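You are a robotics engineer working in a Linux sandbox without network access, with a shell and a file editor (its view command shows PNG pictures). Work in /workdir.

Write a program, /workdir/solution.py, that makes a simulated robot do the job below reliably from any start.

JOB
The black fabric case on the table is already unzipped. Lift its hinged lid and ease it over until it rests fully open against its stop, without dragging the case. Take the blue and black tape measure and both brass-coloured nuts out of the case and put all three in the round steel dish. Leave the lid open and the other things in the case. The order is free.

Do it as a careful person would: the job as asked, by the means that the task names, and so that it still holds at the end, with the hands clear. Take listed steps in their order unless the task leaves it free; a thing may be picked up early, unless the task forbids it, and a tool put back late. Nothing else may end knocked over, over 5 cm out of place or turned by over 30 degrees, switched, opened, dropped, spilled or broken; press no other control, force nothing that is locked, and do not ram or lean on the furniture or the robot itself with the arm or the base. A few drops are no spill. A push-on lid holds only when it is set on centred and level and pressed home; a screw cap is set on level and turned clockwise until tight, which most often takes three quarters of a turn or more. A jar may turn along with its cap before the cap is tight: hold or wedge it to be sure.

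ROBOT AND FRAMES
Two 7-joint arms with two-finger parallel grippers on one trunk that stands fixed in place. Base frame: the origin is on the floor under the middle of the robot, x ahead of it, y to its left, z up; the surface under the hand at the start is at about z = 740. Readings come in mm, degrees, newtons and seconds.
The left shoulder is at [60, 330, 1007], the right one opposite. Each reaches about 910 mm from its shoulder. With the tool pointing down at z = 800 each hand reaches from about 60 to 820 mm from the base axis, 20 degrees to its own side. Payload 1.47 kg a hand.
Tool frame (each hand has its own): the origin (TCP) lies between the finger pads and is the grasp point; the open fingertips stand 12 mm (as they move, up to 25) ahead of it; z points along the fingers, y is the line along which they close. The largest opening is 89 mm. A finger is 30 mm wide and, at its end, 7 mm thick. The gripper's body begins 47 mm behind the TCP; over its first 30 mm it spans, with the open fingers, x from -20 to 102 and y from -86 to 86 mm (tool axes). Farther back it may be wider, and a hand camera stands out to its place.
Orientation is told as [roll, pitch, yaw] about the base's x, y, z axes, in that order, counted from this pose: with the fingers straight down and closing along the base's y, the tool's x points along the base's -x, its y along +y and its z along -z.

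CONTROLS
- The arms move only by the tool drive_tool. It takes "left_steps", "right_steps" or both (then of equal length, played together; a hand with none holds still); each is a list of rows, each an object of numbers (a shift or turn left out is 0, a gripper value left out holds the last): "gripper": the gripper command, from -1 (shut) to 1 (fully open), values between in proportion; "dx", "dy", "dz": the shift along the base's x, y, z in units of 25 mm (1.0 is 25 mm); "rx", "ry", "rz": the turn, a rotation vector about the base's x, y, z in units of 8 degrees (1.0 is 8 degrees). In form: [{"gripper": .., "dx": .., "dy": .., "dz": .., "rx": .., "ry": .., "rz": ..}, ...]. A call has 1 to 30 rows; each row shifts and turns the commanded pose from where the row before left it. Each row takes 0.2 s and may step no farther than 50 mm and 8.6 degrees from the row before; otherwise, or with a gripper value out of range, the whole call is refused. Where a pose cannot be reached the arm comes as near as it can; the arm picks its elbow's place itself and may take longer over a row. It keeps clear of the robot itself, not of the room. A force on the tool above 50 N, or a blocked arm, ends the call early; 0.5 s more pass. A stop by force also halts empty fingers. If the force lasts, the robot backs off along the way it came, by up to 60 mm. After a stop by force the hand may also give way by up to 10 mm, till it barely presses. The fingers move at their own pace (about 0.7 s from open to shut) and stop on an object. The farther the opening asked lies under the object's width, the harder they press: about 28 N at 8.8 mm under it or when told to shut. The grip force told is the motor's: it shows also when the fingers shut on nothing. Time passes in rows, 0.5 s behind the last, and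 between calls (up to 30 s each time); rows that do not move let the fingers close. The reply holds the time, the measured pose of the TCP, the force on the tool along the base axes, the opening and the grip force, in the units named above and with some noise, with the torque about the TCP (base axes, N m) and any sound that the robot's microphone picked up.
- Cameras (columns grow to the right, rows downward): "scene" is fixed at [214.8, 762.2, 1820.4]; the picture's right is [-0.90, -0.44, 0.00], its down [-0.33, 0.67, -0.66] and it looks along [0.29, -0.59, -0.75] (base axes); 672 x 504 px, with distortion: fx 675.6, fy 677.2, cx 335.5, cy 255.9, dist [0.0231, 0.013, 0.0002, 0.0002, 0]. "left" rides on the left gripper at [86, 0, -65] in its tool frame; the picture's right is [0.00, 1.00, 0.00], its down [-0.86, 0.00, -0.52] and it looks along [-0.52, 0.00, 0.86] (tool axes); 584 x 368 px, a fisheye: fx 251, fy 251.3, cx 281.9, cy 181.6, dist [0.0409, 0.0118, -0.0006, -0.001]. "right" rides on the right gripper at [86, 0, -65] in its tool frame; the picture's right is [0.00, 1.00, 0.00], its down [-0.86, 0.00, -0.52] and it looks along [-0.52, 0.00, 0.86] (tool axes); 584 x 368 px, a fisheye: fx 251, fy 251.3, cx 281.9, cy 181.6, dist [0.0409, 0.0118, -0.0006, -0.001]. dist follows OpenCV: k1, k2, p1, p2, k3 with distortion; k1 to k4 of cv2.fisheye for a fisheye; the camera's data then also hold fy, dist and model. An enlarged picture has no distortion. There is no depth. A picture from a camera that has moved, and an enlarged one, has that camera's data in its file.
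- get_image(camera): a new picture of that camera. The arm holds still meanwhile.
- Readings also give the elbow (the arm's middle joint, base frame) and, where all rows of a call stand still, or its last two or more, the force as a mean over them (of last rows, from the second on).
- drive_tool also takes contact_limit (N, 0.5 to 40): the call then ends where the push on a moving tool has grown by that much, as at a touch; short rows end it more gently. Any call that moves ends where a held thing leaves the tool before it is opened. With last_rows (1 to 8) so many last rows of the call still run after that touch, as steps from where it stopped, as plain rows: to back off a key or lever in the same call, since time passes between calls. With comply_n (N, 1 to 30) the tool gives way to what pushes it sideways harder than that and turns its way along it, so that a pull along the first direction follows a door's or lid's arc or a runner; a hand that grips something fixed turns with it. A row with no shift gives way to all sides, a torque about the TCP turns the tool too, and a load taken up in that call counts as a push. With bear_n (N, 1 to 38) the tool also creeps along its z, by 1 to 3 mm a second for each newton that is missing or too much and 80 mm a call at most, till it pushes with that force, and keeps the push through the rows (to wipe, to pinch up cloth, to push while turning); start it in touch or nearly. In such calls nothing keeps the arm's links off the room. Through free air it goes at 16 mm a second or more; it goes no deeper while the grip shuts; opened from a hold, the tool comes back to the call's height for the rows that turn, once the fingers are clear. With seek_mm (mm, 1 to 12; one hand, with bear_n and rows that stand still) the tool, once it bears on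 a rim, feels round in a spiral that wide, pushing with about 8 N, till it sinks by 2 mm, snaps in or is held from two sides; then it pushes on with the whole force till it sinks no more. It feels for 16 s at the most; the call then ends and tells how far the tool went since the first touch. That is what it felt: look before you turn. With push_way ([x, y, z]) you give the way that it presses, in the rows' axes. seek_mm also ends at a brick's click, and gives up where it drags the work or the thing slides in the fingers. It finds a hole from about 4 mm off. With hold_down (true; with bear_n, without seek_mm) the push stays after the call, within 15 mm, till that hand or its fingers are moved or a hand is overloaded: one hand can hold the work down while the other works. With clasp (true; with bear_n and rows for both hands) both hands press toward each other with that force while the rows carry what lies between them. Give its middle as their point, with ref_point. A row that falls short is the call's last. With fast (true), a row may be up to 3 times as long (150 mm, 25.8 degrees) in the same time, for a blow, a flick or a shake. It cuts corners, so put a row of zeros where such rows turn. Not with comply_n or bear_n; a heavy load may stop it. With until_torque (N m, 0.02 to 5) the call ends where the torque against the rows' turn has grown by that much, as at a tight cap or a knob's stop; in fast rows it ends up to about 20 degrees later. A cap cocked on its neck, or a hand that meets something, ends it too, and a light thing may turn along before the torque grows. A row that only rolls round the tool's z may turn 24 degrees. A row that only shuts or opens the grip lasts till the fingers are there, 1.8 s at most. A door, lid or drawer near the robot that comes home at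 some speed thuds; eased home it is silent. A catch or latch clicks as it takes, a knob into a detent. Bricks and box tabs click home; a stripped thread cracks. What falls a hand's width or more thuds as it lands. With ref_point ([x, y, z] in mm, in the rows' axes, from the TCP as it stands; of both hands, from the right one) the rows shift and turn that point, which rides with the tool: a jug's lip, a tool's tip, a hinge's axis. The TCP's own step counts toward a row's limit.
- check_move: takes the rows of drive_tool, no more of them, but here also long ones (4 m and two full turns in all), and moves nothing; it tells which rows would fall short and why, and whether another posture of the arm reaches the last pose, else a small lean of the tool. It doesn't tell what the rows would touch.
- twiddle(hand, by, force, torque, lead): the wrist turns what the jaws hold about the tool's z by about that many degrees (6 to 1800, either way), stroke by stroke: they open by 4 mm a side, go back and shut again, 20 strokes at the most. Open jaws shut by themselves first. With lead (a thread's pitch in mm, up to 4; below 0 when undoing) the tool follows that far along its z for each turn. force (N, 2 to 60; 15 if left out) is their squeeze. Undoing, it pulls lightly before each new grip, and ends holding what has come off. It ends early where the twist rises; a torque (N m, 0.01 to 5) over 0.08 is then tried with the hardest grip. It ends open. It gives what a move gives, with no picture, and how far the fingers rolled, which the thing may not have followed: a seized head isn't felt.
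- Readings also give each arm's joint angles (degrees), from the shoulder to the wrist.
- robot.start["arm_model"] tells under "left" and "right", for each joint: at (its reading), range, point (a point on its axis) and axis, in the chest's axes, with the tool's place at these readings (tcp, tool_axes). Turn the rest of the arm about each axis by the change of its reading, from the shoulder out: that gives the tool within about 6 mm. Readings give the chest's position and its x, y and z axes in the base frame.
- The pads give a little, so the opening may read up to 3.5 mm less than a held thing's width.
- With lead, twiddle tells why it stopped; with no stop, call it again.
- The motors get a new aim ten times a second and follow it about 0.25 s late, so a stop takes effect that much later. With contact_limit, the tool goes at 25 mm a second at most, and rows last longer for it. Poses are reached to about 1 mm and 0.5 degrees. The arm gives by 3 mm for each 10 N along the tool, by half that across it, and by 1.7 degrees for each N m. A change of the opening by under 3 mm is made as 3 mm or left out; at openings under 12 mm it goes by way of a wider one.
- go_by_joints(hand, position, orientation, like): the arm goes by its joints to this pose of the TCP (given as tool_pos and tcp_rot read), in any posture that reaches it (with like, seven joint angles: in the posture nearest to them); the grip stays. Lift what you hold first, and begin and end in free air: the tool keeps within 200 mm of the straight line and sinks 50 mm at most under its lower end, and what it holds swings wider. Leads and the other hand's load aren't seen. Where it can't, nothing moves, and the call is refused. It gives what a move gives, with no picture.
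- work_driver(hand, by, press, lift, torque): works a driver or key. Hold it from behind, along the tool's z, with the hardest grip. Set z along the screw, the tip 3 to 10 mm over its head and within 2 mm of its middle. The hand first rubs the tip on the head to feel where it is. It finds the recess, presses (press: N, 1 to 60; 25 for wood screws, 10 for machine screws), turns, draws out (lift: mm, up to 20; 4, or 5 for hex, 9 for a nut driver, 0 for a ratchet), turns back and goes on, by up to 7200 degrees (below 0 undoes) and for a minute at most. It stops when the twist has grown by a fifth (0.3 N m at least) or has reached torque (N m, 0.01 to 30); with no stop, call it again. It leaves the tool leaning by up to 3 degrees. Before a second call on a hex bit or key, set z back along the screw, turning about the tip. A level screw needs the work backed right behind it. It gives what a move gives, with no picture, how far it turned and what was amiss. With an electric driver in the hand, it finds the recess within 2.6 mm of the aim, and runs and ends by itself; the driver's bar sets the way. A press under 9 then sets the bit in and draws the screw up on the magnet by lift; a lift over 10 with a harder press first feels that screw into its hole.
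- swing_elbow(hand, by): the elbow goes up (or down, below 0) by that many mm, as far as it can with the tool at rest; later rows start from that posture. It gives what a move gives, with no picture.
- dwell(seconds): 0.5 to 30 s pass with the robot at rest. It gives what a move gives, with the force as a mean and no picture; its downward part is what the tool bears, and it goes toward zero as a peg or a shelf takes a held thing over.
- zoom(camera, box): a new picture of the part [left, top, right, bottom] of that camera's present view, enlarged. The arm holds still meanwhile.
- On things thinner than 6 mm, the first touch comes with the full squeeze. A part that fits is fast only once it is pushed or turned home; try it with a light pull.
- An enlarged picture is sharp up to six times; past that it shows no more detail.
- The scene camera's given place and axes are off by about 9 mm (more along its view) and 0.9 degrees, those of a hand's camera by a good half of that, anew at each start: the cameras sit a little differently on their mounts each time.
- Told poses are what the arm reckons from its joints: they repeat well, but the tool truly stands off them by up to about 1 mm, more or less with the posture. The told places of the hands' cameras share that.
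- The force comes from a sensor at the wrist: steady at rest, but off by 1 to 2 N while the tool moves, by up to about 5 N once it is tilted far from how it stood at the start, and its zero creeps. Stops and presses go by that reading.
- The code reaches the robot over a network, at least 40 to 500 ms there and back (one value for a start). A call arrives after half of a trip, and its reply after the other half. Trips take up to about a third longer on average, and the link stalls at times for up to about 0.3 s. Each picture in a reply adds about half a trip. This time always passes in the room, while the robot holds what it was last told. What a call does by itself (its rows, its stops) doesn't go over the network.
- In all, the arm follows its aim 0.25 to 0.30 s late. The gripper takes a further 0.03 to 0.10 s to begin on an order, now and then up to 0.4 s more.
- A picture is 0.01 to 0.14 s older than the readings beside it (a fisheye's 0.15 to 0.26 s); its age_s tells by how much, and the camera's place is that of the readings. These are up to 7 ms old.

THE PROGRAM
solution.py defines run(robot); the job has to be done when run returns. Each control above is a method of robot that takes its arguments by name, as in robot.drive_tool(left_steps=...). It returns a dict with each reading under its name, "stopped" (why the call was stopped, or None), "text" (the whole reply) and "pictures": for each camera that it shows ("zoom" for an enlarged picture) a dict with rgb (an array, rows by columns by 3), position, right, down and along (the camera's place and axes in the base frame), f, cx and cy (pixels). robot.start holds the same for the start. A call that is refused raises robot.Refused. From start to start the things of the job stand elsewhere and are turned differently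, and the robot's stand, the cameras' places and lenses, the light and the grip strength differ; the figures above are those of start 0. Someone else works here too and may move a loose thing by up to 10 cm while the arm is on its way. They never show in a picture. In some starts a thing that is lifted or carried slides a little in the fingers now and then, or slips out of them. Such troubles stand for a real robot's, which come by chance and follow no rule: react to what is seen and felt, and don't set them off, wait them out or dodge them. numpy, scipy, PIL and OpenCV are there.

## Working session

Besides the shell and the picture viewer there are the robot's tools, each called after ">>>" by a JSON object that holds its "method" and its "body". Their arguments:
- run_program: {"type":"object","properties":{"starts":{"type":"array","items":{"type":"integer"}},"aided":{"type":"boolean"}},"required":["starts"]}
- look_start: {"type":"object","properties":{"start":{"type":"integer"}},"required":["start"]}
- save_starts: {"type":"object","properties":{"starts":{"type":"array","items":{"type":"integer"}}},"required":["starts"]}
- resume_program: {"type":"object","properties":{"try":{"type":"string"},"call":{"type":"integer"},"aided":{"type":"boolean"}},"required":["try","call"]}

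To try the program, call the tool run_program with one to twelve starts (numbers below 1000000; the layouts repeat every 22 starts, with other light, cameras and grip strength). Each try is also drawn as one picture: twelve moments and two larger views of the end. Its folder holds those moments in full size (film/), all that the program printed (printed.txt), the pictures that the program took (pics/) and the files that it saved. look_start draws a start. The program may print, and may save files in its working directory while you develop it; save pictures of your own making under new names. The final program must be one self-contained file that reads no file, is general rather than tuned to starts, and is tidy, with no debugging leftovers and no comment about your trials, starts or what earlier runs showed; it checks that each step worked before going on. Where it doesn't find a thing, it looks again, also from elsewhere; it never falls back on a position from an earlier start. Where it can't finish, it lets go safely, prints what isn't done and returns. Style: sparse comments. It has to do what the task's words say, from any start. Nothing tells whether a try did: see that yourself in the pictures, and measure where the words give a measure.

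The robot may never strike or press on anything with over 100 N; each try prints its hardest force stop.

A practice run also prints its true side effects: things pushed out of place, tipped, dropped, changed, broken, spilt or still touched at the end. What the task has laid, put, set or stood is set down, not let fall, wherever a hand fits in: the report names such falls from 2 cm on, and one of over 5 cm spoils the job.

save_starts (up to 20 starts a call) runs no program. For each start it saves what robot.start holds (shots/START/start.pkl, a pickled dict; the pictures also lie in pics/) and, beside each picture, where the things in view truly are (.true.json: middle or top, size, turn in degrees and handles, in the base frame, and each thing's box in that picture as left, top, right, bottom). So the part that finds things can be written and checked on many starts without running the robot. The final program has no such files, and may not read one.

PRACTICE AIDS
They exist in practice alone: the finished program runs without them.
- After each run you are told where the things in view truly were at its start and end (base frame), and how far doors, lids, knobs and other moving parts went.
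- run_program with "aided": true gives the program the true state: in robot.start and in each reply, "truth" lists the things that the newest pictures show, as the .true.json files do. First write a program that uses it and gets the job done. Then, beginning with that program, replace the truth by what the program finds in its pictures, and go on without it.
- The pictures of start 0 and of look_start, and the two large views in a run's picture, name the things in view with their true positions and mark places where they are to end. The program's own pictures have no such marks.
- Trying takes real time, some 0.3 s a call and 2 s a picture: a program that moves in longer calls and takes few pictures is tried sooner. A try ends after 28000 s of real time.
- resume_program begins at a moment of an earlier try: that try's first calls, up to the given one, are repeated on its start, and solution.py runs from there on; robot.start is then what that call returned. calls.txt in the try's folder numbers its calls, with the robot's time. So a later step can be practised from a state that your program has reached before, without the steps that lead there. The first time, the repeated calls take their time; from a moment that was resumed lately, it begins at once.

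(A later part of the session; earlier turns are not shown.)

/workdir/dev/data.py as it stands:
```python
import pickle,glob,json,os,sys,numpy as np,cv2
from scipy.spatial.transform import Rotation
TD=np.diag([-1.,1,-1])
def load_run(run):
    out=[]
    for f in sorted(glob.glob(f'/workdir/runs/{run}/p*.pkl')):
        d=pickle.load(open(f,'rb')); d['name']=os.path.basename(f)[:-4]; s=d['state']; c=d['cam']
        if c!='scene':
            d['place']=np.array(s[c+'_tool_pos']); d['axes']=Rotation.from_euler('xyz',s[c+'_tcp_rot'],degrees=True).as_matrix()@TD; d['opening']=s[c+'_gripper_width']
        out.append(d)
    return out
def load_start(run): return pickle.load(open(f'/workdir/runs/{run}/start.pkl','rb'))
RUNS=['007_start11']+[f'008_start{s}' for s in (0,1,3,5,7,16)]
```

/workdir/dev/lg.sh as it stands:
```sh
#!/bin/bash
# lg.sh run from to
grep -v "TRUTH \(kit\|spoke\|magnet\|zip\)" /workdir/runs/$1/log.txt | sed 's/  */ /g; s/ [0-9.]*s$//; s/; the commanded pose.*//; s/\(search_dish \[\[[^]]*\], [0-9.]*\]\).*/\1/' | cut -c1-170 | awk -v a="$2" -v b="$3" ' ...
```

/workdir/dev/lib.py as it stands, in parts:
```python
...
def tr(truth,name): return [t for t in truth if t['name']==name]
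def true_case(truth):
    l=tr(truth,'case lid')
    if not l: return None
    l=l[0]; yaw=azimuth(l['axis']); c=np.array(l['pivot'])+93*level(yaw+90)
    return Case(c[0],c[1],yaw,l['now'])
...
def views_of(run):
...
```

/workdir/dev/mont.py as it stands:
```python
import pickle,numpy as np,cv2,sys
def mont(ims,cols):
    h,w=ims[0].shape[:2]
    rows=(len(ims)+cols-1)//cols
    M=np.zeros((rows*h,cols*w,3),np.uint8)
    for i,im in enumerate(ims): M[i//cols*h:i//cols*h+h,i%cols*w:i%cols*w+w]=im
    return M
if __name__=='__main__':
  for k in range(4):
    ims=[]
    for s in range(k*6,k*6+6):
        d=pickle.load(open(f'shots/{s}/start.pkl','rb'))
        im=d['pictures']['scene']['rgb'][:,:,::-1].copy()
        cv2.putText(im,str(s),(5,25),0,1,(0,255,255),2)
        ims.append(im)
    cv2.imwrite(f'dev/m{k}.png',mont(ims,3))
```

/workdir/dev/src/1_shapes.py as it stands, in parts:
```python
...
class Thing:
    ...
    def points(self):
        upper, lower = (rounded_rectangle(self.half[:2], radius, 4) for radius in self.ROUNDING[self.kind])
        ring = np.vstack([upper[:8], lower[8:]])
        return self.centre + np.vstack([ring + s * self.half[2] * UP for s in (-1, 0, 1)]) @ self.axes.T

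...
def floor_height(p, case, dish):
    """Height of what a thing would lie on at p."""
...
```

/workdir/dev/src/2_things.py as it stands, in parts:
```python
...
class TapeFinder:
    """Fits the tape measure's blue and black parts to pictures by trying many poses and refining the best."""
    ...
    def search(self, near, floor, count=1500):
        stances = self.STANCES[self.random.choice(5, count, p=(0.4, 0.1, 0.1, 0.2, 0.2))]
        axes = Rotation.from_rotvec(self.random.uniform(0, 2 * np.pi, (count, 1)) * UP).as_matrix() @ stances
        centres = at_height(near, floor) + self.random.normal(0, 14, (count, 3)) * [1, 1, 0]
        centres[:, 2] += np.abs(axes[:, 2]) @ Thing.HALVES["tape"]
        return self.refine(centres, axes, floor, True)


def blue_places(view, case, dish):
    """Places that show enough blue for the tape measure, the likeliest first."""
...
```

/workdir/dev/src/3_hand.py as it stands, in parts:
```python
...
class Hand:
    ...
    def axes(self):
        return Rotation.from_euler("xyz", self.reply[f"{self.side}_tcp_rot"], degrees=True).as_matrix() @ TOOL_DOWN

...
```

```bash
cd /workdir/dev; ./lg.sh 011_start19 10 36 | grep -v "search_dish" | head -130
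```

```text
 PIC 10 left pick_up-close_on
 tape [tape[785.0, 141.6, 777.4] n-81 z[0.0, 1.0, -0.05], 0.94]
[pick_up-close_on] t95.3 left [781.7, 140.3, 788.7] [-2.5, 15.9, -171.1] F[-2.0, -1.2, 3.8] w31.9 q[59.4, 48.8, 19.8]
[pick_up] t96.6 left [781.6, 139.8, 802.7] [-2.7, 15.8, -171.2] F[0.0, -0.1, -2.6] w31.9 q[58.9, 50.4, 20.0]
 plan_set_down [[331.5, 3.0, 799.2], ..]
 plan_carry [[455.9, 40.8, 855.7], [331.5, 3.0, 847.2]]
SAY FAULT tape 0.24
[set_down] t98.4 left [782.1, 140.9, 856.4] [-2.7, 15.8, -171.1] F[0.2, -0.4, -2.6] w31.9 q[56.6, 56.5, 19.0]
[set_down] t100.4 left [672.5, 106.9, 856.8] [25.5, 16.2, -171.4] F[-0.1, 0.1, 0.0] w88.8 q[104.3, 27.9, -14.2]
[set_down] t102.2 left [672.3, 107.2, 856.8] [25.5, 16.2, -171.5] F[-0.2, 0.1, 0.0] w0.0 q[104.3, 28.0, -14.3]
SAY the tape slipped out of the fingers
[find_in_case-look_at] t107.0 left [673.0, 107.4, 879.1] [25.5, 16.2, -171.5] F[0.0, 0.1, 0.1] w0.0 q[104.0, 30.2, -11.5]
[find_in_case-look_at] t108.6 left [711.7, 153.8, 920.7] [-0.1, 20.0, 165.1] F[-0.1, -0.3, 0.6] w88.8 q[92.4, 39.7, -9.4]
 PIC 11 left find_in_case-look_at
 TRUTH tape measure [711.0, 116.0, 776.0] -10.0 1 [743.0, 810.0]
 TRUTH axle nut [816.0, 90.0, 748.0] -85.0 0 [743.0, 754.0]
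 track_case Fit([768.1, 140.2, 12.4, 169.3] s0.76)
 tape [tape[711.5, 115.8, 776.5] n-101 z[0.0, 1.0, 0.0], 0.95]
 nuts_in [[nut[817.1, 90.0, 748.5], True], [nut[755.1, 175.2, 748.5], True]]
 plan_grasp Grasp([711.5, 115.8, 788.5] swing[0.0, -0.0, 0.0] head-11 o62 c0.3 False)
[pick_up] t111.8 left [711.0, 114.7, 863.7] [0.1, 0.1, 169.2] F[0.1, -0.2, 0.4] w61.9 q[58.2, 71.7, 0.6]
 PIC 12 left pick_up-aim
 tape [tape[710.4, 116.9, 776.5] n-104 z[0.0, 1.0, 0.0], 0.82]
[pick_up] t114.3 left [710.6, 117.4, 839.1] [0.2, 0.1, 166.7] F[0.1, 0.0, 0.2] w61.9 q[60.9, 68.2, -2.3]
 PIC 13 left pick_up-aim
 tape [tape[710.8, 117.1, 776.5] n-103 z[0.0, 1.0, 0.0], 0.85]
[pick_up-close_on] t118.7 left [710.5, 117.0, 788.8] [0.1, 0.0, 167.2] F[0.0, -0.1, 0.0] w61.9 q[63.0, 62.9, -3.1]
 PIC 14 left pick_up-close_on
 tape [tape[710.3, 117.1, 776.5] n-101 z[0.0, 1.0, 0.0], 0.90]
[pick_up-close_on] t121.6 left [710.6, 117.1, 788.8] [0.1, 0.0, 167.2] F[0.8, -0.4, 0.0] w31.9 q[63.0, 62.9, -3.1]
[pick_up] t123.6 left [710.5, 116.9, 804.0] [-0.1, 0.0, 167.1] F[0.0, 0.8, 3.5] w31.9 q[62.4, 64.6, -2.7]
 plan_set_down [[334.3, 4.7, 799.3], ..]
 plan_carry [[458.9, 41.9, 855.8], [334.3, 4.7, 847.3]]
[set_down-carry] t126.0 left [710.4, 117.0, 854.8] [-0.2, -0.2, 167.1] F[0.2, -0.1, -2.5] w31.9 q[58.9, 70.9, -1.9]
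[set_down-carry] t129.1 left [458.4, 42.2, 856.1] [0.4, 0.0, 133.4] F[0.1, 0.1, -2.5] w31.9 q[121.1, 46.7, -13.9]
[set_down-carry] t131.3 left [334.3, 3.8, 847.3] [0.1, 0.2, 132.9] F[0.0, 0.2, -2.7] w31.9 q[136.1, 41.5, 2.5]
 PIC 15 left set_down
 TRUTH tape measure [334.0, 4.0, 820.0] -47.0 0 [786.0, 853.0]
 fit_dish Fit([352.2, 19.0] s0.99)
[set_down] t133.2 left [334.1, 5.1, 847.3] [-0.2, -0.3, 133.0] F[0.2, 0.3, -2.4] w31.9 q[135.8, 42.2, 2.8]
[set_down] t136.0 left [334.2, 5.6, 815.1] [0.1, 0.1, 133.5] F[0.0, 0.0, -2.7] w31.9 q[137.7, 36.0, 2.4] stopped in row 11 (left hand): TOUCH
 lower 15.80
[set_down] t137.4 left [334.2, 5.5, 815.1] [0.1, 0.1, 133.5] F[0.2, 0.0, 0.1] w41.5 q[137.6, 36.0, 2.4]
[set_down] t139.3 left [334.7, 5.0, 900.6] [0.1, 0.1, 133.5] F[0.0, 0.0, -0.2] w41.5 q[132.7, 50.8, 3.5]
[take_stock] t140.5 left [312.0, 61.6, 918.8] [-0.1, 20.1, 133.0] F[0.0, 0.1, -0.1] w88.8 q[159.9, 29.6, 3.2]
 PIC 16 left take_stock
 TRUTH tape measure [334.0, 5.0, 787.0] -47.0 1 [754.0, 821.0]
 fit_dish Fit([352.7, 18.8] s1.00)
 tape [tape[334.8, 4.2, 787.0] n-137 z[0.0, 1.0, 0.0], 0.93]
 stock None [tape[334.8, 4.2, 787.0] n-137 z[0.0, 1.0, 0.0]]
[find_in_case-look_at] t145.7 left [711.6, 156.2, 920.7] [0.2, 20.3, 165.0] F[-0.1, -0.2, 0.2] w88.8 q[92.9, 39.4, -10.7]
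 PIC 17 left find_in_case-look_at
 track_case Fit([767.8, 140.2, 12.4, 169.4] s0.76)
 nuts_in [[nut[816.8, 90.0, 748.5], True], [nut[755.2, 175.4, 748.5], True]]
 nuts_in [[nut[816.8, 90.0, 748.5], True], [nut[755.2, 175.4, 748.5], True]]
 plan_grasp Grasp([804.8, 102.2, 773.2] swing[-43.0, -22.0, 0.0] head-63 o36 c32.7 True)
[pick_up] t154.0 left [806.4, 102.4, 850.2] [-0.3, 48.1, 117.4] F[-0.1, 0.1, 1.1] w36.5 q[67.2, 36.5, -88.1]
 PIC 18 left pick_up-aim
 nuts_in [[nut[816.6, 89.7, 748.5], True]]
[pick_up] t157.5 left [804.8, 102.3, 796.9] [-0.1, 47.9, 117.4] F[-0.6, 0.0, 0.1] w36.5 q[65.8, 34.3, -93.0]
 PIC 19 left pick_up-aim
 nuts_in [[nut[816.6, 90.3, 748.5], True]]
[pick_up-close_on] t160.7 left [805.3, 102.4, 780.2] [-0.1, 47.9, 117.4] F[-0.6, 0.3, 0.7] w36.5 q[64.6, 33.5, -94.0] stopped in row 6 (left hand): TOUCH
 lower 7.01
[pick_up] t163.3 left [805.9, 102.1, 848.7] [-0.2, 47.8, 117.3] F[-0.6, 0.1, 0.0] w36.5 q[67.2, 37.0, -88.4]
SAY the fingers did not get down beside the nut
[find_in_case-look_at] t165.0 left [804.8, 102.8, 879.1] [-0.1, 47.9, 117.4] F[-0.5, 0.0, 0.0] w36.5 q[67.7, 38.9, -85.9]
[find_in_case-look_at] t167.6 left [711.0, 154.6, 919.8] [0.2, 20.6, 165.1] F[0.0, -0.5, -0.1] w88.8 q[93.3, 38.6, -9.9]
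 PIC 20 left find_in_case-look_at
 track_case Fit([767.8, 140.2, 12.3, 169.2] s0.76)
 nuts_in [[nut[816.8, 89.9, 748.5], True], [nut[755.1, 175.6, 748.5], True]]
 nuts_in [[nut[816.8, 89.9, 748.5], True], [nut[755.1, 175.6, 748.5], True]]
 plan_grasp Grasp([805.8, 103.0, 773.2] swing[-26.0, -40.0, 0.0] head-33 o36 c40.5 True)
[pick_up] t176.7 left [806.4, 102.3, 848.9] [-0.1, 47.5, 147.1] F[-0.6, -0.4, 0.0] w36.0 q[82.5, 3.8, -61.2]
 PIC 21 left pick_up-aim
 nuts_in [[nut[817.2, 89.8, 748.5], True]]
[pick_up] t179.6 left [806.2, 103.2, 797.9] [0.2, 48.0, 147.6] F[-0.5, -0.3, -0.2] w36.0 q[80.5, -1.9, -66.5]
 PIC 22 left pick_up-aim
 nuts_in [[nut[817.0, 90.6, 748.5], True]]
[pick_up-close_on] t182.9 left [807.1, 103.6, 780.3] [-0.1, 48.3, 147.4] F[-0.7, -0.5, 0.3] w35.5 q[79.3, -3.8, -68.0] stopped in row 6 (left hand): TOUCH
 lower 7.11
[pick_up] t184.8 left [806.5, 103.3, 847.4] [-0.1, 48.2, 147.4] F[-0.7, -0.4, -0.1] w36.0 q[83.1, 2.0, -61.3]
SAY the fingers did not get down beside the nut
[find_in_case-look_at] t186.4 left [806.7, 104.2, 879.0] [-0.1, 48.3, 147.4] F[-0.4, -0.4, 0.1] w36.0 q[84.0, 5.1, -58.0]
[find_in_case-look_at] t188.4 left [710.5, 154.4, 920.2] [0.0, 19.7, 165.1] F[0.1, -0.2, 0.1] w88.8 q[92.4, 40.1, -9.9]
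 PIC 23 left find_in_case-look_at
 track_case Fit([768.0, 139.9, 12.3, 169.3] s0.76)
 nuts_in [[nut[817.2, 89.5, 748.5], True], [nut[755.3, 175.0, 748.5], True]]
 nuts_in [[nut[817.2, 89.5, 748.5], True], [nut[755.3, 175.0, 748.5], True]]
 plan_grasp Grasp([811.0, 99.2, 779.9] swing[-45.0, -16.0, 0.0] head-93 o44 c41.0 True)
[pick_up] t199.0 left [812.3, 99.0, 855.2] [-23.0, 43.3, 77.8] F[-0.6, 0.0, 0.2] w43.9 q[54.4, 48.2, -110.2]
 PIC 24 left pick_up-aim
 nuts_in [[nut[817.3, 89.4, 748.5], False]]
[pick_up] t201.7 left [810.5, 99.0, 804.4] [-22.4, 42.9, 78.7] F[-0.3, 0.1, -0.3] w43.9 q[54.7, 44.6, -113.0]
 PIC 25 left pick_up-aim
 nuts_in [[nut[816.5, 89.6, 748.5], True]]
[pick_up-close_on] t204.6 left [810.6, 99.1, 783.0] [-22.5, 43.3, 78.6] F[-0.5, 0.2, 0.0] w43.9 q[53.0, 43.9, -114.3]
[pick_up-close_on] t207.5 left [811.0, 99.5, 777.4] [-22.5, 43.3, 78.6] F[-0.4, 0.1, 1.2] w43.9 q[52.4, 43.9, -114.5] stopped in row 12 (left hand): TOUCH
 lower -2.52
[pick_up-close_on] t209.0 left [810.7, 99.8, 783.1] [-22.5, 43.3, 78.6] F[-0.8, 0.4, -0.3] w43.9 q[53.0, 43.9, -114.3]
 PIC 26 left pick_up-close_on
 nuts_in [[nut[815.8, 89.7, 748.5], True]]
[pick_up-close_on] t211.7 left [810.5, 99.4, 784.1] [-22.5, 43.3, 78.2] F[-0.6, 0.3, -0.2] w0.0 q[52.5, 44.5, -114.3]
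[pick_up-close_on] t213.3 left [810.5, 99.4, 784.0] [-22.5, 43.3, 78.2] F[-0.6, 0.4, -0.1] w43.9 q[52.5, 44.5, -114.3]
[pick_up] t215.2 left [810.3, 99.1, 853.6] [-22.4, 43.3, 78.3] F[-0.5, 0.2, -0.5] w43.9 q[55.3, 47.8, -109.6]
SAY the fingers did not close on the nut
[find_in_case-look_at] t216.2 left [810.1, 99.5, 881.1] [-22.5, 43.3, 78.2] F[-0.4, 0.1, 0.3] w43.9 q[55.4, 49.4, -107.8]
[find_in_case-look_at] t219.4 left [712.0, 155.1, 919.4] [0.1, 19.8, 165.1] F[-0.1, -0.2, -0.4] w88.8 q[92.2, 39.8, -9.3]
 PIC 27 left find_in_case-look_at
 TRUTH axle nut [825.0, 90.0, 748.0] -92.0 0 [743.0, 754.0]
 track_case Fit([768.2, 140.2, 12.3, 169.2] s0.77)
 nuts_in [[nut[825.1, 88.8, 748.5], True], [nut[755.5, 175.3, 748.5], True]]
 nuts_in [[nut[825.1, 88.8, 748.5], True], [nut[755.5, 175.3, 748.5], True]]
 plan_grasp Grasp([813.1, 101.0, 773.2] swing[-43.0, -22.0, 0.0] head-63 o36 c44.5 True)
[pick_up] t228.7 left [813.1, 100.9, 848.6] [-0.3, 48.0, 117.3] F[-0.7, 0.2, -0.1] w35.5 q[64.0, 37.7, -86.9]
 PIC 28 left pick_up-aim
 nuts_in [[nut[824.7, 89.6, 748.5], True], [nut[949.7, 198.3, 745.5], False], [nut[946.8, 213.3, 745.5], False]]
[pick_up] t232.2 left [813.1, 100.9, 798.8] [-0.2, 48.0, 117.3] F[-0.7, 0.2, -0.1] w35.5 q[62.4, 34.8, -90.6]
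 PIC 29 left pick_up-aim
 nuts_in [[nut[825.2, 89.8, 748.5], True]]
[pick_up-close_on] t235.4 left [813.6, 100.9, 780.0] [-0.2, 48.0, 117.4] F[-0.7, -0.1, 0.1] w35.5 q[61.1, 34.0, -91.7] stopped in row 6 (left hand): TOUCH
 lower 6.81
[pick_up] t237.3 left [813.3, 101.9, 847.9] [0.0, 47.9, 117.5] F[-0.9, 0.1, -0.3] w35.5 q[64.0, 37.5, -86.4]
SAY the fingers did not get down beside the nut
[find_in_case-look_at] t238.9 left [812.7, 100.8, 880.2] [0.0, 48.0, 117.5] F[-0.8, 0.1, -0.3] w35.5 q[64.3, 39.5, -83.7]
[find_in_case-look_at] t241.6 left [712.0, 156.4, 919.7] [0.0, 20.2, 165.2] F[-0.4, -0.2, 0.0] w88.8 q[92.8, 39.1, -8.9]
 PIC 30 left find_in_case-look_at
 track_case Fit([768.2, 140.1, 12.3, 169.3] s0.77)
 nuts_in [[nut[825.0, 88.7, 748.5], True], [nut[755.5, 175.5, 748.5], True]]
 nuts_in [[nut[825.0, 88.7, 748.5], True], [nut[755.5, 175.5, 748.5], True]]
```

```bash
cd /workdir/dev; cat view.py lib.py; ls ../runs/011_start19 | head -40; ls ../runs/011_start20 | grep -v pkl; grep "TRUTH \(kit\|spoke\|magnet\|zip\)" ../runs/011_start19/log.txt; cd ../runs/011_start19; python3 ../../dev/view.py p17* p18* p19* p26* -c 2 -s 1.5 -g 0.7
```

```text
import pickle,sys,numpy as np,cv2
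sys.path.insert(0,'/workdir/dev')
from mont import mont
import argparse
ap=argparse.ArgumentParser(); ap.add_argument('f',nargs='+'); ap.add_argument('-c',type=int,default=2); ap.add_argument('-s',type=float,default=1.5); ap.add_argument('-g',type=float,default=0.7); ap.add_argument('-o',default='/workdir/dev/v.png')
a=ap.parse_args()
ims=[]
for f in a.f:
    if f.endswith('.pkl'): im=pickle.load(open(f,'rb'))['pic']['rgb'][:,:,::-1]
    else: im=cv2.imread(f)
    im=(255*(im/255.)**a.g).astype(np.uint8)
    im=cv2.resize(im,None,fx=a.s,fy=a.s,interpolation=cv2.INTER_CUBIC if a.s>1 else cv2.INTER_AREA)
    cv2.putText(im,f.split('/')[-1][:-4],(5,20),0,.6,(0,255,255),2); ims.append(im)
h=max(i.shape[0] for i in ims); w=max(i.shape[1] for i in ims)
ims=[cv2.copyMakeBorder(i,0,h-i.shape[0],0,w-i.shape[1],cv2.BORDER_CONSTANT) for i in ims]
cv2.imwrite(a.o,mont(ims,a.c))
import glob
from data import *
from mont import mont
for f in sorted(glob.glob('/workdir/dev/src/[12]*.py')): exec(compile(open(f).read(),f,'exec'))
def tr(truth,name): return [t for t in truth if t['name']==name]
def true_case(truth):
    l=tr(truth,'case lid')
    if not l: return None
    l=l[0]; yaw=azimuth(l['axis']); c=np.array(l['pivot'])+93*level(yaw+90)
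    return Case(c[0],c[1],yaw,l['now'])
def true_dish(truth):
    d=tr(truth,'parts dish')
    return Dish(*d[0]['centre'][:2]) if d else None
def bgr(view,g=.7): return (255*(np.clip(view.rgb[:,:,::-1],0,255)/255.)**g).astype(np.uint8)
def draw(view,bodies,s=2,col=(0,255,0),im=None):
    if im is None: im=cv2.resize(bgr(view),None,fx=s,fy=s,interpolation=cv2.INTER_CUBIC)
    w,n=view.outline(bodies); px=(view.project(w@np.vstack(bodies))+.5)*s-.5
    for p,q in zip(px,n):
        cv2.circle(im,tuple(np.round(p).astype(int).tolist()),1,col,-1)
    return im
def views_of(run):
    st=load_start(run); cams={c:HandCamera() for c in('left','right')}
    for c in cams:
        cams[c].view(st['pictures'][c],np.array(st[c+'_tool_pos']),Rotation.from_euler('xyz',st[c+'_tcp_rot'],degrees=True).as_matrix()@TD,st[c+'_gripper_width'])
    P=load_run(run)
    for p in P:
        c=p['cam']
        if c=='scene': p['view']=View(p['pic']); continue
        p['view']=cams[c].view(p['pic'],p['place'],p['axes'],p['opening']); p['mount']=cams[c].mount
    return P
def start_views(st):
    cams={c:HandCamera() for c in('left','right')}
    V={c:cams[c].view(st['pictures'][c],np.array(st[c+'_tool_pos']),Rotation.from_euler('xyz',st[c+'_tcp_rot'],degrees=True).as_matrix()@TD,st[c+'_gripper_width']) for c in cams}
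    V['scene']=View(st['pictures']['scene']); return V,cams
def shot(n):
    st=pickle.load(open(f'/workdir/shots/{n}/start.pkl','rb')); T=[]
    for f in sorted(glob.glob(f'/workdir/shots/{n}/pics/*.true.json')):
        j=json.load(open(f)); T+=j if isinstance(j,list) else j['things']
    return st,T
def gt_views(run):
    import pickle
    M=pickle.load(open('/workdir/dev/mounts2.pkl','rb')); P=load_run(run)
    for p in P:
        v=p['view']=View(p['pic'],M[run,p['cam']]); v.usable&=1-v.paint([p['place']+b@p['axes'].T for b in gripper_bodies(p['opening'])],3)
    return P
def tape_err(f,t):
    n=level(t['yaw']-90); return (f.centre-t['centre']).round(1), round(float(np.degrees(np.arccos(min(1,abs(f.axes[:,2]@n))))),1), np.round(f.axes[2],1)
calls.txt
film
film.png
log.txt
p01_find_dish.pkl
p02_find_case.pkl
p03_swing_lid-look_at.pkl
p04_open_lid-swing_lid.pkl
p05_open_lid-swing_lid.pkl
p06_check_lid-look_at.pkl
p07_find_in_case-look_at.pkl
p08_pick_up-aim.pkl
p09_pick_up-aim.pkl
p100_pick_up-aim.pkl
p101_pick_up-close_on.pkl
p102_find_in_case-look_at.pkl
p103_pick_up-aim.pkl
p104_pick_up-aim.pkl
p105_check_lid-look_at.pkl
p106_take_stock.pkl
p107_take_stock.pkl
p108_take_stock.pkl
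p109_take_stock.pkl
p10_pick_up-close_on.pkl
p11_find_in_case-look_at.pkl
p12_pick_up-aim.pkl
p13_pick_up-aim.pkl
p14_pick_up-close_on.pkl
p15_set_down.pkl
p16_take_stock.pkl
p17_find_in_case-look_at.pkl
p18_pick_up-aim.pkl
p19_pick_up-aim.pkl
p20_find_in_case-look_at.pkl
p21_pick_up-aim.pkl
p22_pick_up-aim.pkl
p23_find_in_case-look_at.pkl
p24_pick_up-aim.pkl
p25_pick_up-aim.pkl
p26_pick_up-close_on.pkl
calls.txt
film
film.png
log.txt
pics
printed.txt
solution.py
    TRUTH kit hex key [690.0, 121.0, 745.0] -70.0 0 [743.0, 748.0]
    TRUTH zip case [768.0, 138.0, 754.0] -78.0 0 [740.0, 768.0]
    TRUTH spoke key [835.0, 111.0, 747.0] -90.0 0 [743.0, 752.0]
    TRUTH magnet disc [840.0, 187.0, 745.0] -87.0 0 [743.0, 748.0]
    TRUTH kit hex key [663.0, 106.0, 745.0] -93.0 0 [743.0, 748.0]
    TRUTH spoke key [840.0, 113.0, 747.0] -83.0 0 [743.0, 752.0]
    TRUTH spoke key [843.0, 111.0, 747.0] -83.0 0 [743.0, 752.0]
    TRUTH zip case [771.0, 134.0, 754.0] -78.0 0 [740.0, 768.0]
    TRUTH kit hex key [666.0, 103.0, 745.0] -93.0 0 [743.0, 748.0]
    TRUTH magnet disc [843.0, 184.0, 745.0] -87.0 0 [743.0, 748.0]
    TRUTH spoke key [845.0, 108.0, 747.0] -84.0 0 [743.0, 752.0]
    TRUTH zip case [775.0, 132.0, 754.0] -78.0 0 [740.0, 768.0]
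    TRUTH kit hex key [669.0, 101.0, 745.0] -93.0 0 [743.0, 748.0]
    TRUTH magnet disc [847.0, 182.0, 745.0] -87.0 0 [743.0, 748.0]
    TRUTH spoke key [848.0, 106.0, 747.0] -84.0 0 [743.0, 752.0]
    TRUTH kit hex key [671.0, 99.0, 745.0] -93.0 0 [743.0, 748.0]
    TRUTH spoke key [851.0, 105.0, 747.0] -83.0 0 [743.0, 752.0]
    TRUTH magnet disc [849.0, 180.0, 745.0] -87.0 0 [743.0, 748.0]
    TRUTH zip case [778.0, 131.0, 754.0] -78.0 0 [740.0, 768.0]
    TRUTH kit hex key [674.0, 98.0, 745.0] -93.0 0 [743.0, 748.0]
    TRUTH spoke key [854.0, 104.0, 747.0] -83.0 0 [743.0, 752.0]
```

View /workdir/dev/v.png

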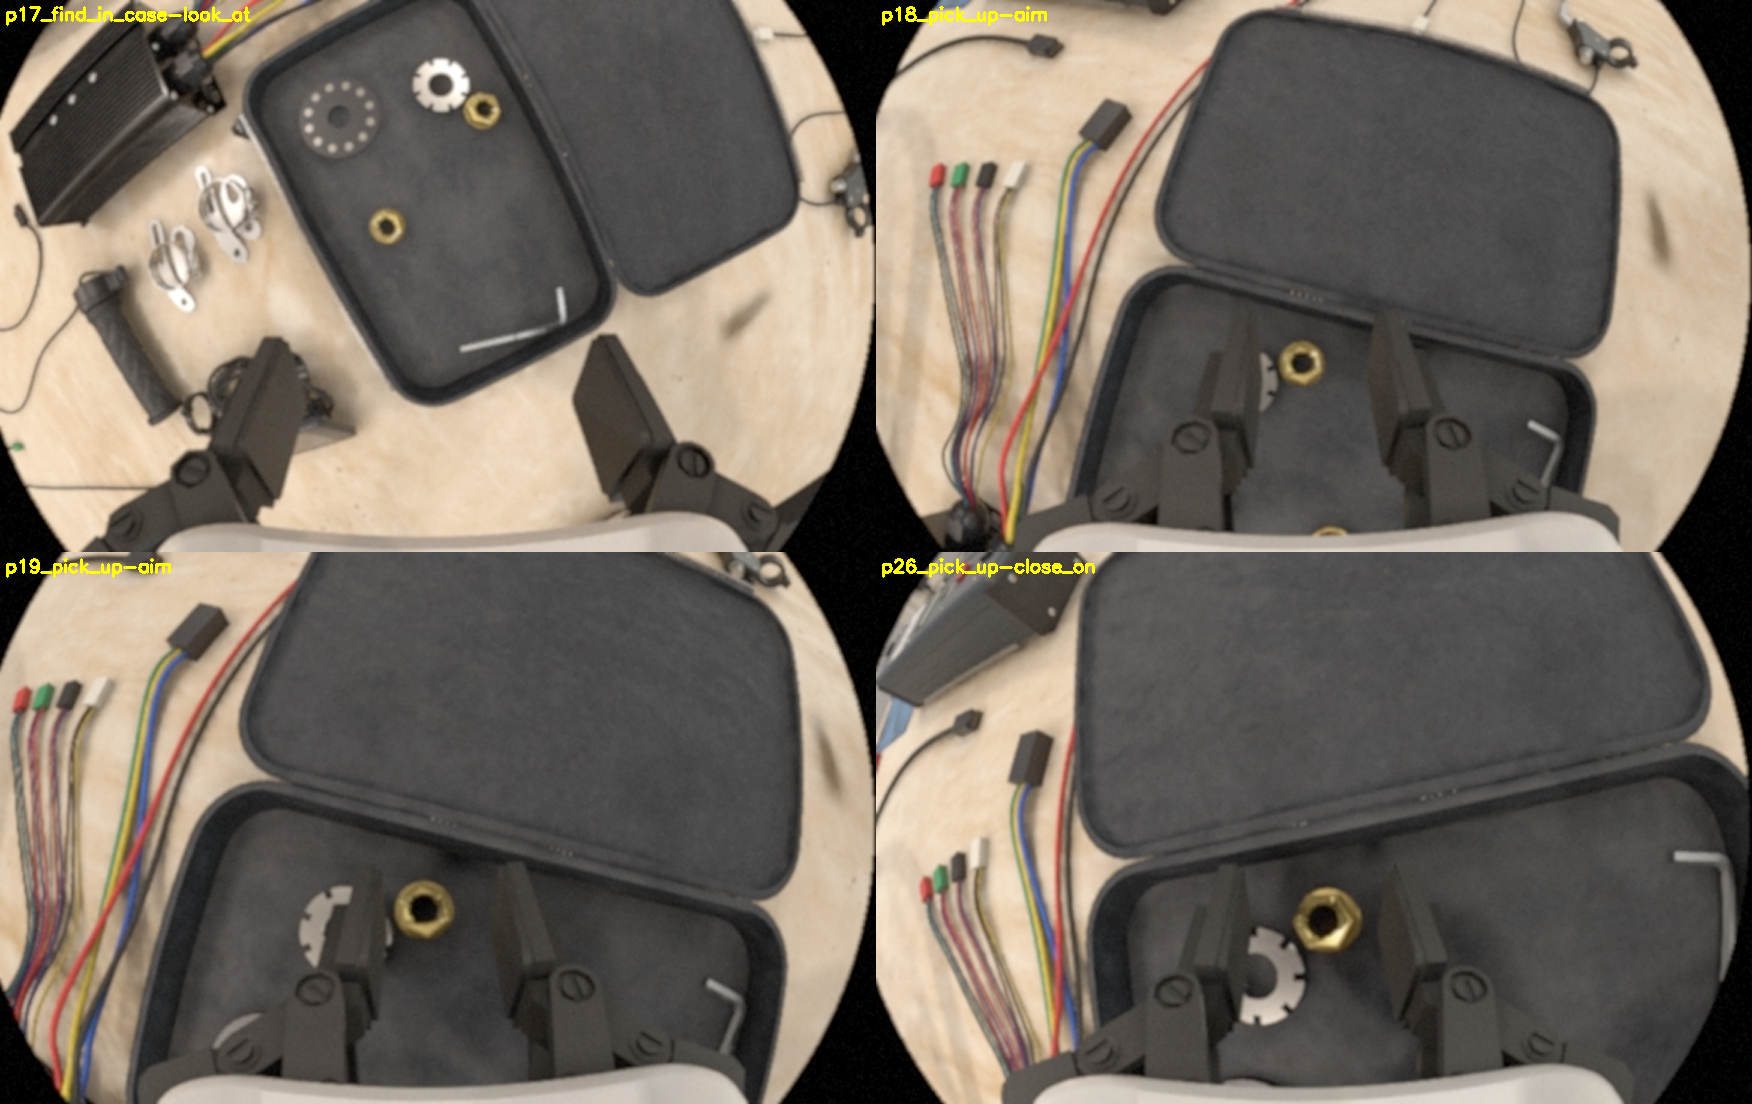

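```bash
cd /workdir/runs; for r in 006* 007* 008* 009* 010* 011*; do [ -f $r/log.txt ] || continue; echo "== $r"; awk '/^  PIC/{p=$2" "$4} /TRUTH/{print p, $0}' $r/log.txt | sed 's/  */ /g' | awk '{name=$4" "$5; c[name]++; lim=(name=="axle nut")?2:1; if(c[name]>lim && $2 !~ /set_down|take_stock/) print}' | cut -c1-110 | head -5; done; cat 011_start20/printed.txt
```

```text
== 009_start0
== 009_start7
== 010_start10
== 010_start12
== 010_start13
== 010_start14
15 pick_up TRUTH axle nut [698.0, 121.0, 748.0] -79.0 0 [743.0, 754.0]
== 010_start15
== 010_start2
== 010_start4
21 pick_up TRUTH axle nut [746.0, 97.0, 748.0] -94.0 0 [743.0, 754.0]
26 find_in_case-look_at TRUTH axle nut [718.0, 85.0, 748.0] -84.0 0 [743.0, 754.0]
== 010_start6
== 010_start8
== 010_start9
== 011_start10
11 find_in_case-look_at TRUTH tape measure [624.0, 136.0, 786.0] 5.0 23 [741.0, 831.0]
29 find_in_case-look_at TRUTH axle nut [507.0, 122.0, 750.0] -44.0 90 [735.0, 764.0]
== 011_start17
11 find_in_case-look_at TRUTH tape measure [738.0, 143.0, 776.0] 11.0 1 [743.0, 810.0]
29 find_in_case-look_at TRUTH axle nut [500.0, 196.0, 750.0] 128.0 90 [740.0, 759.0]
== 011_start18
11 find_in_case-look_at TRUTH tape measure [637.0, 57.0, 783.0] 27.0 74 [747.0, 818.0]
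11 find_in_case-look_at TRUTH kit hex key [634.0, 127.0, 745.0] -68.0 0 [743.0, 748.0]
36 find_in_case-look_at TRUTH axle nut [600.0, 109.0, 748.0] -68.0 0 [743.0, 754.0]
95 pick_up-aim TRUTH axle nut [457.0, 15.0, 759.0] 86.0 111 [745.0, 774.0]
95 pick_up-aim TRUTH kit hex key [414.0, 31.0, 760.0] -52.0 146 [739.0, 780.0]
== 011_start19
11 find_in_case-look_at TRUTH tape measure [711.0, 116.0, 776.0] -10.0 1 [743.0, 810.0]
11 find_in_case-look_at TRUTH axle nut [816.0, 90.0, 748.0] -85.0 0 [743.0, 754.0]
11 find_in_case-look_at TRUTH kit hex key [663.0, 106.0, 745.0] -93.0 0 [743.0, 748.0]
11 find_in_case-look_at TRUTH spoke key [840.0, 113.0, 747.0] -83.0 0 [743.0, 752.0]
27 find_in_case-look_at TRUTH axle nut [825.0, 90.0, 748.0] -92.0 0 [743.0, 754.0]
== 011_start20
11 find_in_case-look_at TRUTH tape measure [640.0, 107.0, 776.0] -16.0 1 [743.0, 810.0]
11 find_in_case-look_at TRUTH kit hex key [592.0, 51.0, 745.0] -59.0 180 [743.0, 748.0]
23 find_in_case-look_at TRUTH axle nut [712.0, 53.0, 748.0] -83.0 0 [743.0, 754.0]
27 find_in_case-look_at TRUTH axle nut [598.0, 50.0, 755.0] -76.0 116 [742.0, 767.0]
31 find_in_case-look_at TRUTH axle nut [550.0, 141.0, 745.0] 147.0 180 [740.0, 751.0]
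== 011_start21
11 find_in_case-look_at TRUTH tape measure [720.0, 168.0, 782.0] 13.0 13 [742.0, 823.0]
FAULT tape 0.28
the tape slipped out of the fingers
the tape slipped out of the fingers
the nut slipped out of the fingers
FAULT nut 0.35
the nut slipped out of the fingers
FAULT nut 0.52
the nut slipped out of the fingers
the nut slipped out of the fingers
the dish was not found
no hand reaches the tape
no hand reaches the tape
no hand reaches the tape
no hand reaches the tape
the right hand did not get to its place
the dish was not found
no hand reaches the tape
the right hand did not get to its place
the hand does not reach into the dish
the nut is not where it was
the dish was not found
Not done: the lid is not open; 1 x tape not in the dish; 2 x nut not in the dish
```

```bash
cd /workdir/runs; for r in 009* 010* 011*; do echo "== $r: $(grep -m2 'TRUTH axle' $r/log.txt | awk '{printf "%s %s | ", $4,$5}') case $(grep -m1 'TRUTH zip' $r/log.txt | awk '{print $4,$5}') dish $(grep 'TRUTH parts' $r/log.txt | awk '{printf "%s %s |", $4,$5}') $(grep -c 'not where' $r/printed.txt)"; grep -B12 'SAY the nut is not where' $r/log.txt | grep 'TRUTH axle' | head -2; done; ls 008_start5 | head -50; cat 012_start23/calls.txt | cut -c1-150 | sed -n 60,75p
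```

```text
== 009_start0: [755.0, 176.0, | [761.0, 100.0, |  case [768.0, 138.0, dish [336.0, 121.0, | 0
== 009_start7: [755.0, 176.0, | [761.0, 101.0, |  case [768.0, 138.0, dish [411.0, 292.0, | 0
== 010_start10: [705.0, 176.0, | [711.0, 101.0, |  case [718.0, 138.0, dish [282.0, 58.0, | 0
== 010_start12: [755.0, 176.0, | [761.0, 100.0, |  case [768.0, 138.0, dish [366.0, 28.0, | 0
== 010_start13: [755.0, 176.0, | [761.0, 100.0, |  case [768.0, 138.0, dish [412.0, -7.0, | 4
== 010_start14: [755.0, 176.0, | [761.0, 100.0, |  case [768.0, 138.0, dish [397.0, 80.0, | 1
    TRUTH axle nut [698.0, 121.0, 748.0] -79.0 0 [743.0, 754.0]
== 010_start15: [705.0, 176.0, | [711.0, 101.0, |  case [718.0, 138.0, dish [375.0, 130.0, | 0
== 010_start2: [755.0, 176.0, | [761.0, 100.0, |  case [768.0, 138.0, dish [463.0, -33.0, | 0
== 010_start4: [705.0, 176.0, | [711.0, 100.0, |  case [718.0, 138.0, dish [384.0, -97.0, | 1
    TRUTH axle nut [746.0, 97.0, 748.0] -94.0 0 [743.0, 754.0]
== 010_start6: [705.0, 176.0, | [711.0, 100.0, |  case [718.0, 138.0, dish [367.0, -63.0, | 0
== 010_start8: [755.0, 176.0, | [761.0, 100.0, |  case [768.0, 138.0, dish [509.0, 107.0, | 0
== 010_start9: [755.0, 176.0, | [761.0, 100.0, |  case [768.0, 138.0, dish [430.0, 116.0, | 0
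== 011_start10: [705.0, 176.0, | [711.0, 101.0, |  case [718.0, 138.0, dish [282.0, 58.0, | 0
== 011_start17: [755.0, 176.0, | [761.0, 100.0, |  case [768.0, 138.0, dish [411.0, 24.0, | 0
== 011_start18: [705.0, 176.0, | [711.0, 100.0, |  case [718.0, 138.0, dish [269.0, -75.0, | 7
    TRUTH axle nut [457.0, 15.0, 759.0] 86.0 111 [745.0, 774.0]
== 011_start19: [755.0, 176.0, | [761.0, 101.0, |  case [768.0, 138.0, dish [352.0, 20.0, | 0
== 011_start20: [705.0, 126.0, | [711.0, 50.0, |  case [718.0, 88.0, dish [282.0, 72.0, | 1
== 011_start21: [755.0, 176.0, | [761.0, 100.0, |  case [768.0, 138.0, dish [449.0, 283.0, | 0
calls.txt
film
film.png
p01_park.pkl
p02_park.pkl
p03_park.pkl
p04_lidlook.pkl
p05_lidlook.pkl
p06_lidlook.pkl
p07_lid.pkl
p08_lid.pkl
p09_look.pkl
p10_look.pkl
p11_look.pkl
p12_hover_tape.pkl
p13_down_tape.pkl
p14_down_tape.pkl
p15_down_tape.pkl
p16_lift_tape.pkl
p17_carry_tape.pkl
p18_set_tape.pkl
p19_done_tape.pkl
p20_look.pkl
p21_hover_nut.pkl
p22_down_nut.pkl
p23_look.pkl
p24_hover_nut.pkl
p25_down_nut.pkl
p26_down_nut.pkl
p27_down_nut.pkl
p28_lift_nut.pkl
p29_carry_nut.pkl
p30_set_nut.pkl
p31_done_nut.pkl
p32_look.pkl
p33_hover_nut.pkl
p34_down_nut.pkl
p35_down_nut.pkl
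p36_down_nut.pkl
p37_lift_nut.pkl
p38_look.pkl
p39_hover_nut.pkl
p40_down_nut.pkl
p41_down_nut.pkl
p42_down_nut.pkl
p43_lift_nut.pkl
p44_carry_nut.pkl
p45_carry_nut.pkl
p46_carry_nut.pkl
p47_set_nut.pkl
60 112.2 s get_image
61 113.8 s drive_tool
62 114.7 s drive_tool
63 114.7 s get_image
64 116.4 s drive_tool
65 118.0 s drive_tool
66 119.4 s drive_tool
67 121.1 s drive_tool
68 121.2 s get_image
69 123.2 s drive_tool
70 124.0 s drive_tool
71 124.0 s get_image
72 125.7 s drive_tool
73 126.5 s drive_tool
74 126.6 s get_image
75 128.5 s drive_tool
```

```bash
cd /workdir/dev; ./lg.sh 011_start20 31 48 | grep -v "^ PIC\|search_dish" | head -60
```

```text
 TRUTH axle nut [550.0, 141.0, 745.0] 147.0 180 [740.0, 751.0]
 track_case Fit([716.6, 91.1, 12.3, 170.7] s0.75)
 nuts_in [[nut[595.3, 50.0, 748.5], True], [nut[548.1, 142.9, 745.5], True]]
 tape [tape[424.7, 81.3, 773.6] n-135 z[-0.0, 1.0, 0.0], 0.61]
 nuts_in [[nut[595.3, 50.0, 748.5], True], [nut[548.1, 142.9, 745.5], True]]
 plan_grasp Grasp([595.3, 50.0, 768.5] swing[0.0, -0.0, 0.0] head-73 o44 c13.8 True)
[pick_up] t245.2 left [595.7, 49.4, 843.3] [-0.1, 0.0, 107.3] F[0.3, -0.1, -0.1] w44.1 q[91.9, 55.8, -36.5]
 nuts_in [[nut[597.4, 52.9, 748.5], True], [nut[550.7, 140.3, 745.5], True]]
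[pick_up] t247.9 left [597.5, 53.1, 793.7] [-0.1, 0.0, 107.4] F[0.0, -0.2, 0.2] w44.1 q[93.5, 50.0, -35.7]
 nuts_in [[nut[596.9, 53.8, 748.5], True], [nut[549.5, 138.6, 745.5], True]]
[pick_up-close_on] t250.8 left [596.7, 53.8, 771.2] [-0.1, 0.0, 107.4] F[-0.1, -0.3, 0.0] w44.1 q[94.0, 47.4, -35.3]
[pick_up-close_on] t253.6 left [596.5, 53.2, 765.5] [-0.1, 0.0, 107.4] F[-0.3, -0.1, 0.6] w44.1 q[94.0, 46.8, -35.1] stopped in row 11 (left hand): TOUCH
 lower -3.04
[pick_up-close_on] t255.0 left [596.7, 53.9, 771.7] [-0.1, 0.0, 107.4] F[-0.1, -0.2, 0.0] w44.1 q[94.1, 47.4, -35.3]
 nuts_in [[nut[596.1, 56.0, 748.5], True], [nut[548.4, 138.7, 745.5], True]]
[pick_up-close_on] t262.1 left [596.3, 53.4, 773.0] [0.2, 0.2, 107.1] F[-0.1, -0.7, 2.3] w16.0 q[93.9, 47.7, -35.8]
[pick_up] t263.3 left [596.2, 53.5, 785.4] [0.8, 0.0, 107.2] F[-0.3, 0.0, -3.0] w16.4 q[93.2, 49.9, -36.4]
 plan_set_down [[304.1, 46.3, 783.5], ..]
 plan_carry [[434.0, 49.5, 840.0], [304.1, 46.3, 823.6]]
[set_down-carry] t265.1 left [596.6, 54.2, 840.2] [0.8, 0.0, 107.2] F[-0.2, 0.3, -3.0] w19.5 q[91.5, 56.4, -37.6]
[set_down-carry] t267.3 left [433.9, 48.8, 841.4] [0.0, 0.1, 130.3] F[1.6, -0.7, -1.0] w19.1 q[127.3, 42.9, -8.5]
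[set_down-carry] t269.5 left [308.0, 44.4, 830.0] [-1.4, 1.6, 130.8] F[2.6, -0.1, 9.6] w17.2 q[147.9, 35.1, -0.8]
[set_down-carry] t270.4 left [304.6, 45.4, 825.4] [0.1, 0.3, 130.8] F[1.7, -0.9, 13.3] w18.5 q[147.5, 36.0, -2.5]
 TRUTH tape measure [391.0, 75.0, 774.0] -20.0 2 [740.0, 808.0]
 TRUTH axle nut [311.0, 41.0, 807.0] -51.0 98 [794.0, 820.0]
 fit_dish Fit([278.5, 71.9] s0.24)
[set_down-take_stock] t272.5 left [299.9, 48.9, 871.1] [2.0, -1.2, 130.9] F[-0.5, -0.4, -2.5] w17.2 q[144.5, 47.2, -7.6]
[set_down-take_stock] t274.0 left [234.7, 127.6, 930.8] [0.0, 9.9, 130.7] F[-0.1, -0.6, -2.3] w22.5 q[164.8, 57.8, -14.9]
 TRUTH axle nut [246.0, 122.0, 909.0] -48.0 88 [895.0, 922.0]
 fit_dish Fit([280.8, 72.2] s0.46)
 fit_dish Fit([291.5, 128.6] s0.36)
 fit_dish Fit([305.3, 166.0] s0.10)
[take_stock-find_dish] t277.5 left [239.7, 120.6, 980.1] [-0.4, 20.6, 130.8] F[-0.2, -0.4, -0.1] w0.0 q[165.1, 57.9, -15.0]
SAY the nut slipped out of the fingers
[take_stock-find_dish] t279.0 left [335.5, 201.7, 945.7] [20.7, 18.6, 137.4] F[-0.1, -0.7, -0.2] w88.8 q[156.9, 56.6, -44.5]
 TRUTH axle nut [249.0, 221.0, 777.0] -22.0 167 [770.0, 785.0]
 fit_dish Fit([259.4, 100.5] s0.21)
 fit_dish Fit([233.3, 140.1] s0.21)
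 fit_dish Fit([232.1, 83.1] s0.16)
[take_stock-find_dish] t283.1 left [144.3, 39.3, 945.6] [-21.1, 18.7, 123.8] F[-0.2, -0.4, 0.1] w88.8 q[156.8, 57.1, 12.6]
 fit_dish Fit([283.8, 72.4] s0.53)
 fit_dish Fit([267.0, 119.6] s0.17)
 fit_dish Fit([293.5, 125.1] s0.23)
[take_stock-find_dish] t287.1 left [517.8, -8.8, 978.8] [0.2, 20.0, 143.3] F[0.0, -0.2, -0.1] w88.8 q[115.3, 39.5, 5.0]
 fit_dish Fit([568.0, -10.0] s0.00)
 fit_dish Fit([496.0, -60.0] s0.00)
 fit_dish Fit([600.0, 12.0] s0.00)
[take_stock-find_dish] t290.4 left [590.7, 89.1, 945.6] [20.8, 18.8, 150.3] F[0.0, -0.3, 0.0] w88.8 q[109.3, 44.3, -25.9]
 fit_dish Fit([550.0, -38.0] s0.00)
 fit_dish Fit([583.7, -68.7] s0.01)
 fit_dish Fit([584.0, -16.0] s0.00)
[take_stock-find_dish] t294.7 left [409.3, 311.7, 979.4] [0.1, 20.0, 177.0] F[-0.1, 0.0, 0.0] w88.8 q[154.3, 50.4, -24.2]
 fit_dish Fit([460.5, 330.1] s0.18)
 fit_dish Fit([510.7, 317.5] s0.17)
 fit_dish Fit([459.6, 308.3] s0.23)
[take_stock-find_dish] t297.9 left [416.3, 435.1, 946.9] [20.4, 19.0, -176.2] F[0.1, -0.2, 0.2] w88.8 q[147.2, 54.1, -50.8]
 fit_dish Fit([510.5, 315.8] s0.23)
 fit_dish Fit([460.0, 309.9] s0.29)
 fit_dish Fit([511.0, 288.4] s0.15)
[find_dish-table_looks] t303.6 left [367.1, -102.3, 1029.9] [0.2, 19.7, 125.6] F[0.1, -0.3, 0.1] w88.8 q[116.8, 51.0, -18.8]
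```

```bash
cd /workdir/dev; cat ed.py data.py; cat > t_two.py <<'E'
from lib import *
import sys
def err(f,t): return (f.centre-t['centre']).round(1).tolist(), 'foot/top',np.round([f.bottom,f.points()[:,2].max()]).tolist(), t['foot_top_z'], 'tilt',round(float(np.degrees(np.arccos(f.axes[2,1])))),t['tilt']
for run,pairs in (('011_start18',[(11,12),(13,14),(17,18)]),('011_start10',[(11,12)]),('011_start21',[(11,12)]),('011_start20',[(11,12),(7,8)]),('011_start17',[(11,12)])):
    P={int(p['name'].split('/')[-1][1:].split('_')[0]) if 'name' in p else i+1:p for i,p in enumerate(views_of(run))}
    for a,b in pairs:
        A,B=P[a],P[b]; t=tr(A['truth'],'tape measure')[0]; case=true_case(A['truth'])
        near=blue_places(A['view'],case,None)[0]; fl=floor_height(near,case,None)
        f,m=TapeFinder([A['view']]).search(near,fl); print(run,a,A['tag'],B['tag'],'\n  one',err(f,t),round(m,2))
        f,m=TapeFinder([A['view'],B['view']]).search(near,fl); print('  two',err(f,t),round(m,2))
E
python3 t_two.py
```

```text
def sub(f,a,b,n=1):
    f='/workdir/dev/src/'+f+'.py' if '/' not in f else f
    s=open(f).read(); assert s.count(a)>=1,(f,a); open(f,'w').write(s.replace(a,b) if n==0 else s.replace(a,b,n))
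def between(f,a,b,new):
    f='/workdir/dev/src/'+f+'.py'; s=open(f).read(); i=s.index(a); j=s.index(b,i+1) if b else len(s); open(f,'w').write(s[:i]+new+s[j:])
import pickle,glob,json,os,sys,numpy as np,cv2
from scipy.spatial.transform import Rotation
TD=np.diag([-1.,1,-1])
def load_run(run):
    out=[]
    for f in sorted(glob.glob(f'/workdir/runs/{run}/p*.pkl')):
        d=pickle.load(open(f,'rb')); d['name']=os.path.basename(f)[:-4]; s=d['state']; c=d['cam']
        if c!='scene':
            d['place']=np.array(s[c+'_tool_pos']); d['axes']=Rotation.from_euler('xyz',s[c+'_tcp_rot'],degrees=True).as_matrix()@TD; d['opening']=s[c+'_gripper_width']
        out.append(d)
    return out
def load_start(run): return pickle.load(open(f'/workdir/runs/{run}/start.pkl','rb'))
RUNS=['007_start11']+[f'008_start{s}' for s in (0,1,3,5,7,16)]
011_start18 11 find_in_case-look_at pick_up-aim 
  one ([-7.1, -2.1, -21.4], 'foot/top', [743.0, 780.0], [747.0, 818.0], 'tilt', 89, 74) 0.89
  two ([-7.6, -1.1, -22.8], 'foot/top', [743.0, 777.0], [747.0, 818.0], 'tilt', 89, 74) 0.54
011_start18 13 find_in_case-look_at pick_up-aim 
  one ([-7.3, -1.8, -21.7], 'foot/top', [743.0, 779.0], [747.0, 818.0], 'tilt', 88, 74) 0.87
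  two ([-7.9, -1.2, -23.0], 'foot/top', [743.0, 777.0], [747.0, 818.0], 'tilt', 90, 74) 0.54
011_start18 17 find_in_case-look_at pick_up-aim 
  one ([-6.9, -2.7, -21.4], 'foot/top', [743.0, 780.0], [747.0, 818.0], 'tilt', 89, 74) 0.88
  two ([-5.5, -2.0, -20.5], 'foot/top', [743.0, 782.0], [747.0, 818.0], 'tilt', 90, 74) 0.9
011_start10 11 find_in_case-look_at pick_up-aim 
  one ([7.9, 0.2, -5.7], 'foot/top', [743.0, 818.0], [741.0, 831.0], 'tilt', 90, 23) 0.82
  two ([4.2, 6.5, -5.4], 'foot/top', [743.0, 819.0], [741.0, 831.0], 'tilt', 91, 23) 0.84
011_start21 11 find_in_case-look_at pick_up-aim 
  one ([-4.8, -2.1, -3.9], 'foot/top', [743.0, 812.0], [742.0, 823.0], 'tilt', 3, 13) 0.91
  two ([-8.0, -0.8, -2.8], 'foot/top', [743.0, 814.0], [742.0, 823.0], 'tilt', 5, 13) 0.86
011_start20 11 find_in_case-look_at pick_up-aim 
  one ([0.3, 0.6, 0.5], 'foot/top', [743.0, 810.0], [743.0, 810.0], 'tilt', 0, 1) 0.87
  two ([1.7, 0.2, 1.7], 'foot/top', [743.0, 811.0], [743.0, 810.0], 'tilt', 2, 1) 0.87
011_start20 7 find_in_case-look_at pick_up-aim 
  one ([-0.4, 1.4, 0.5], 'foot/top', [743.0, 810.0], [743.0, 810.0], 'tilt', 0, 1) 0.87
  two ([0.1, 1.3, 1.0], 'foot/top', [743.0, 811.0], [743.0, 810.0], 'tilt', 1, 1) 0.86
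011_start17 11 find_in_case-look_at pick_up-aim 
  one ([3.1, -0.4, 1.0], 'foot/top', [743.0, 811.0], [743.0, 810.0], 'tilt', 1, 1) 0.79
  two ([2.9, -0.3, 1.0], 'foot/top', [743.0, 811.0], [743.0, 810.0], 'tilt', 1, 1) 0.76
```

```bash
cd /workdir/runs; python3 ../dev/view.py 011_start18/p11_* 011_start18/p12_* 011_start10/p11_* 011_start10/p12_* 011_start21/p11_* 011_start21/p12_* -c 2 -s 1.3 -g 0.7
```

```text
(no output)
```

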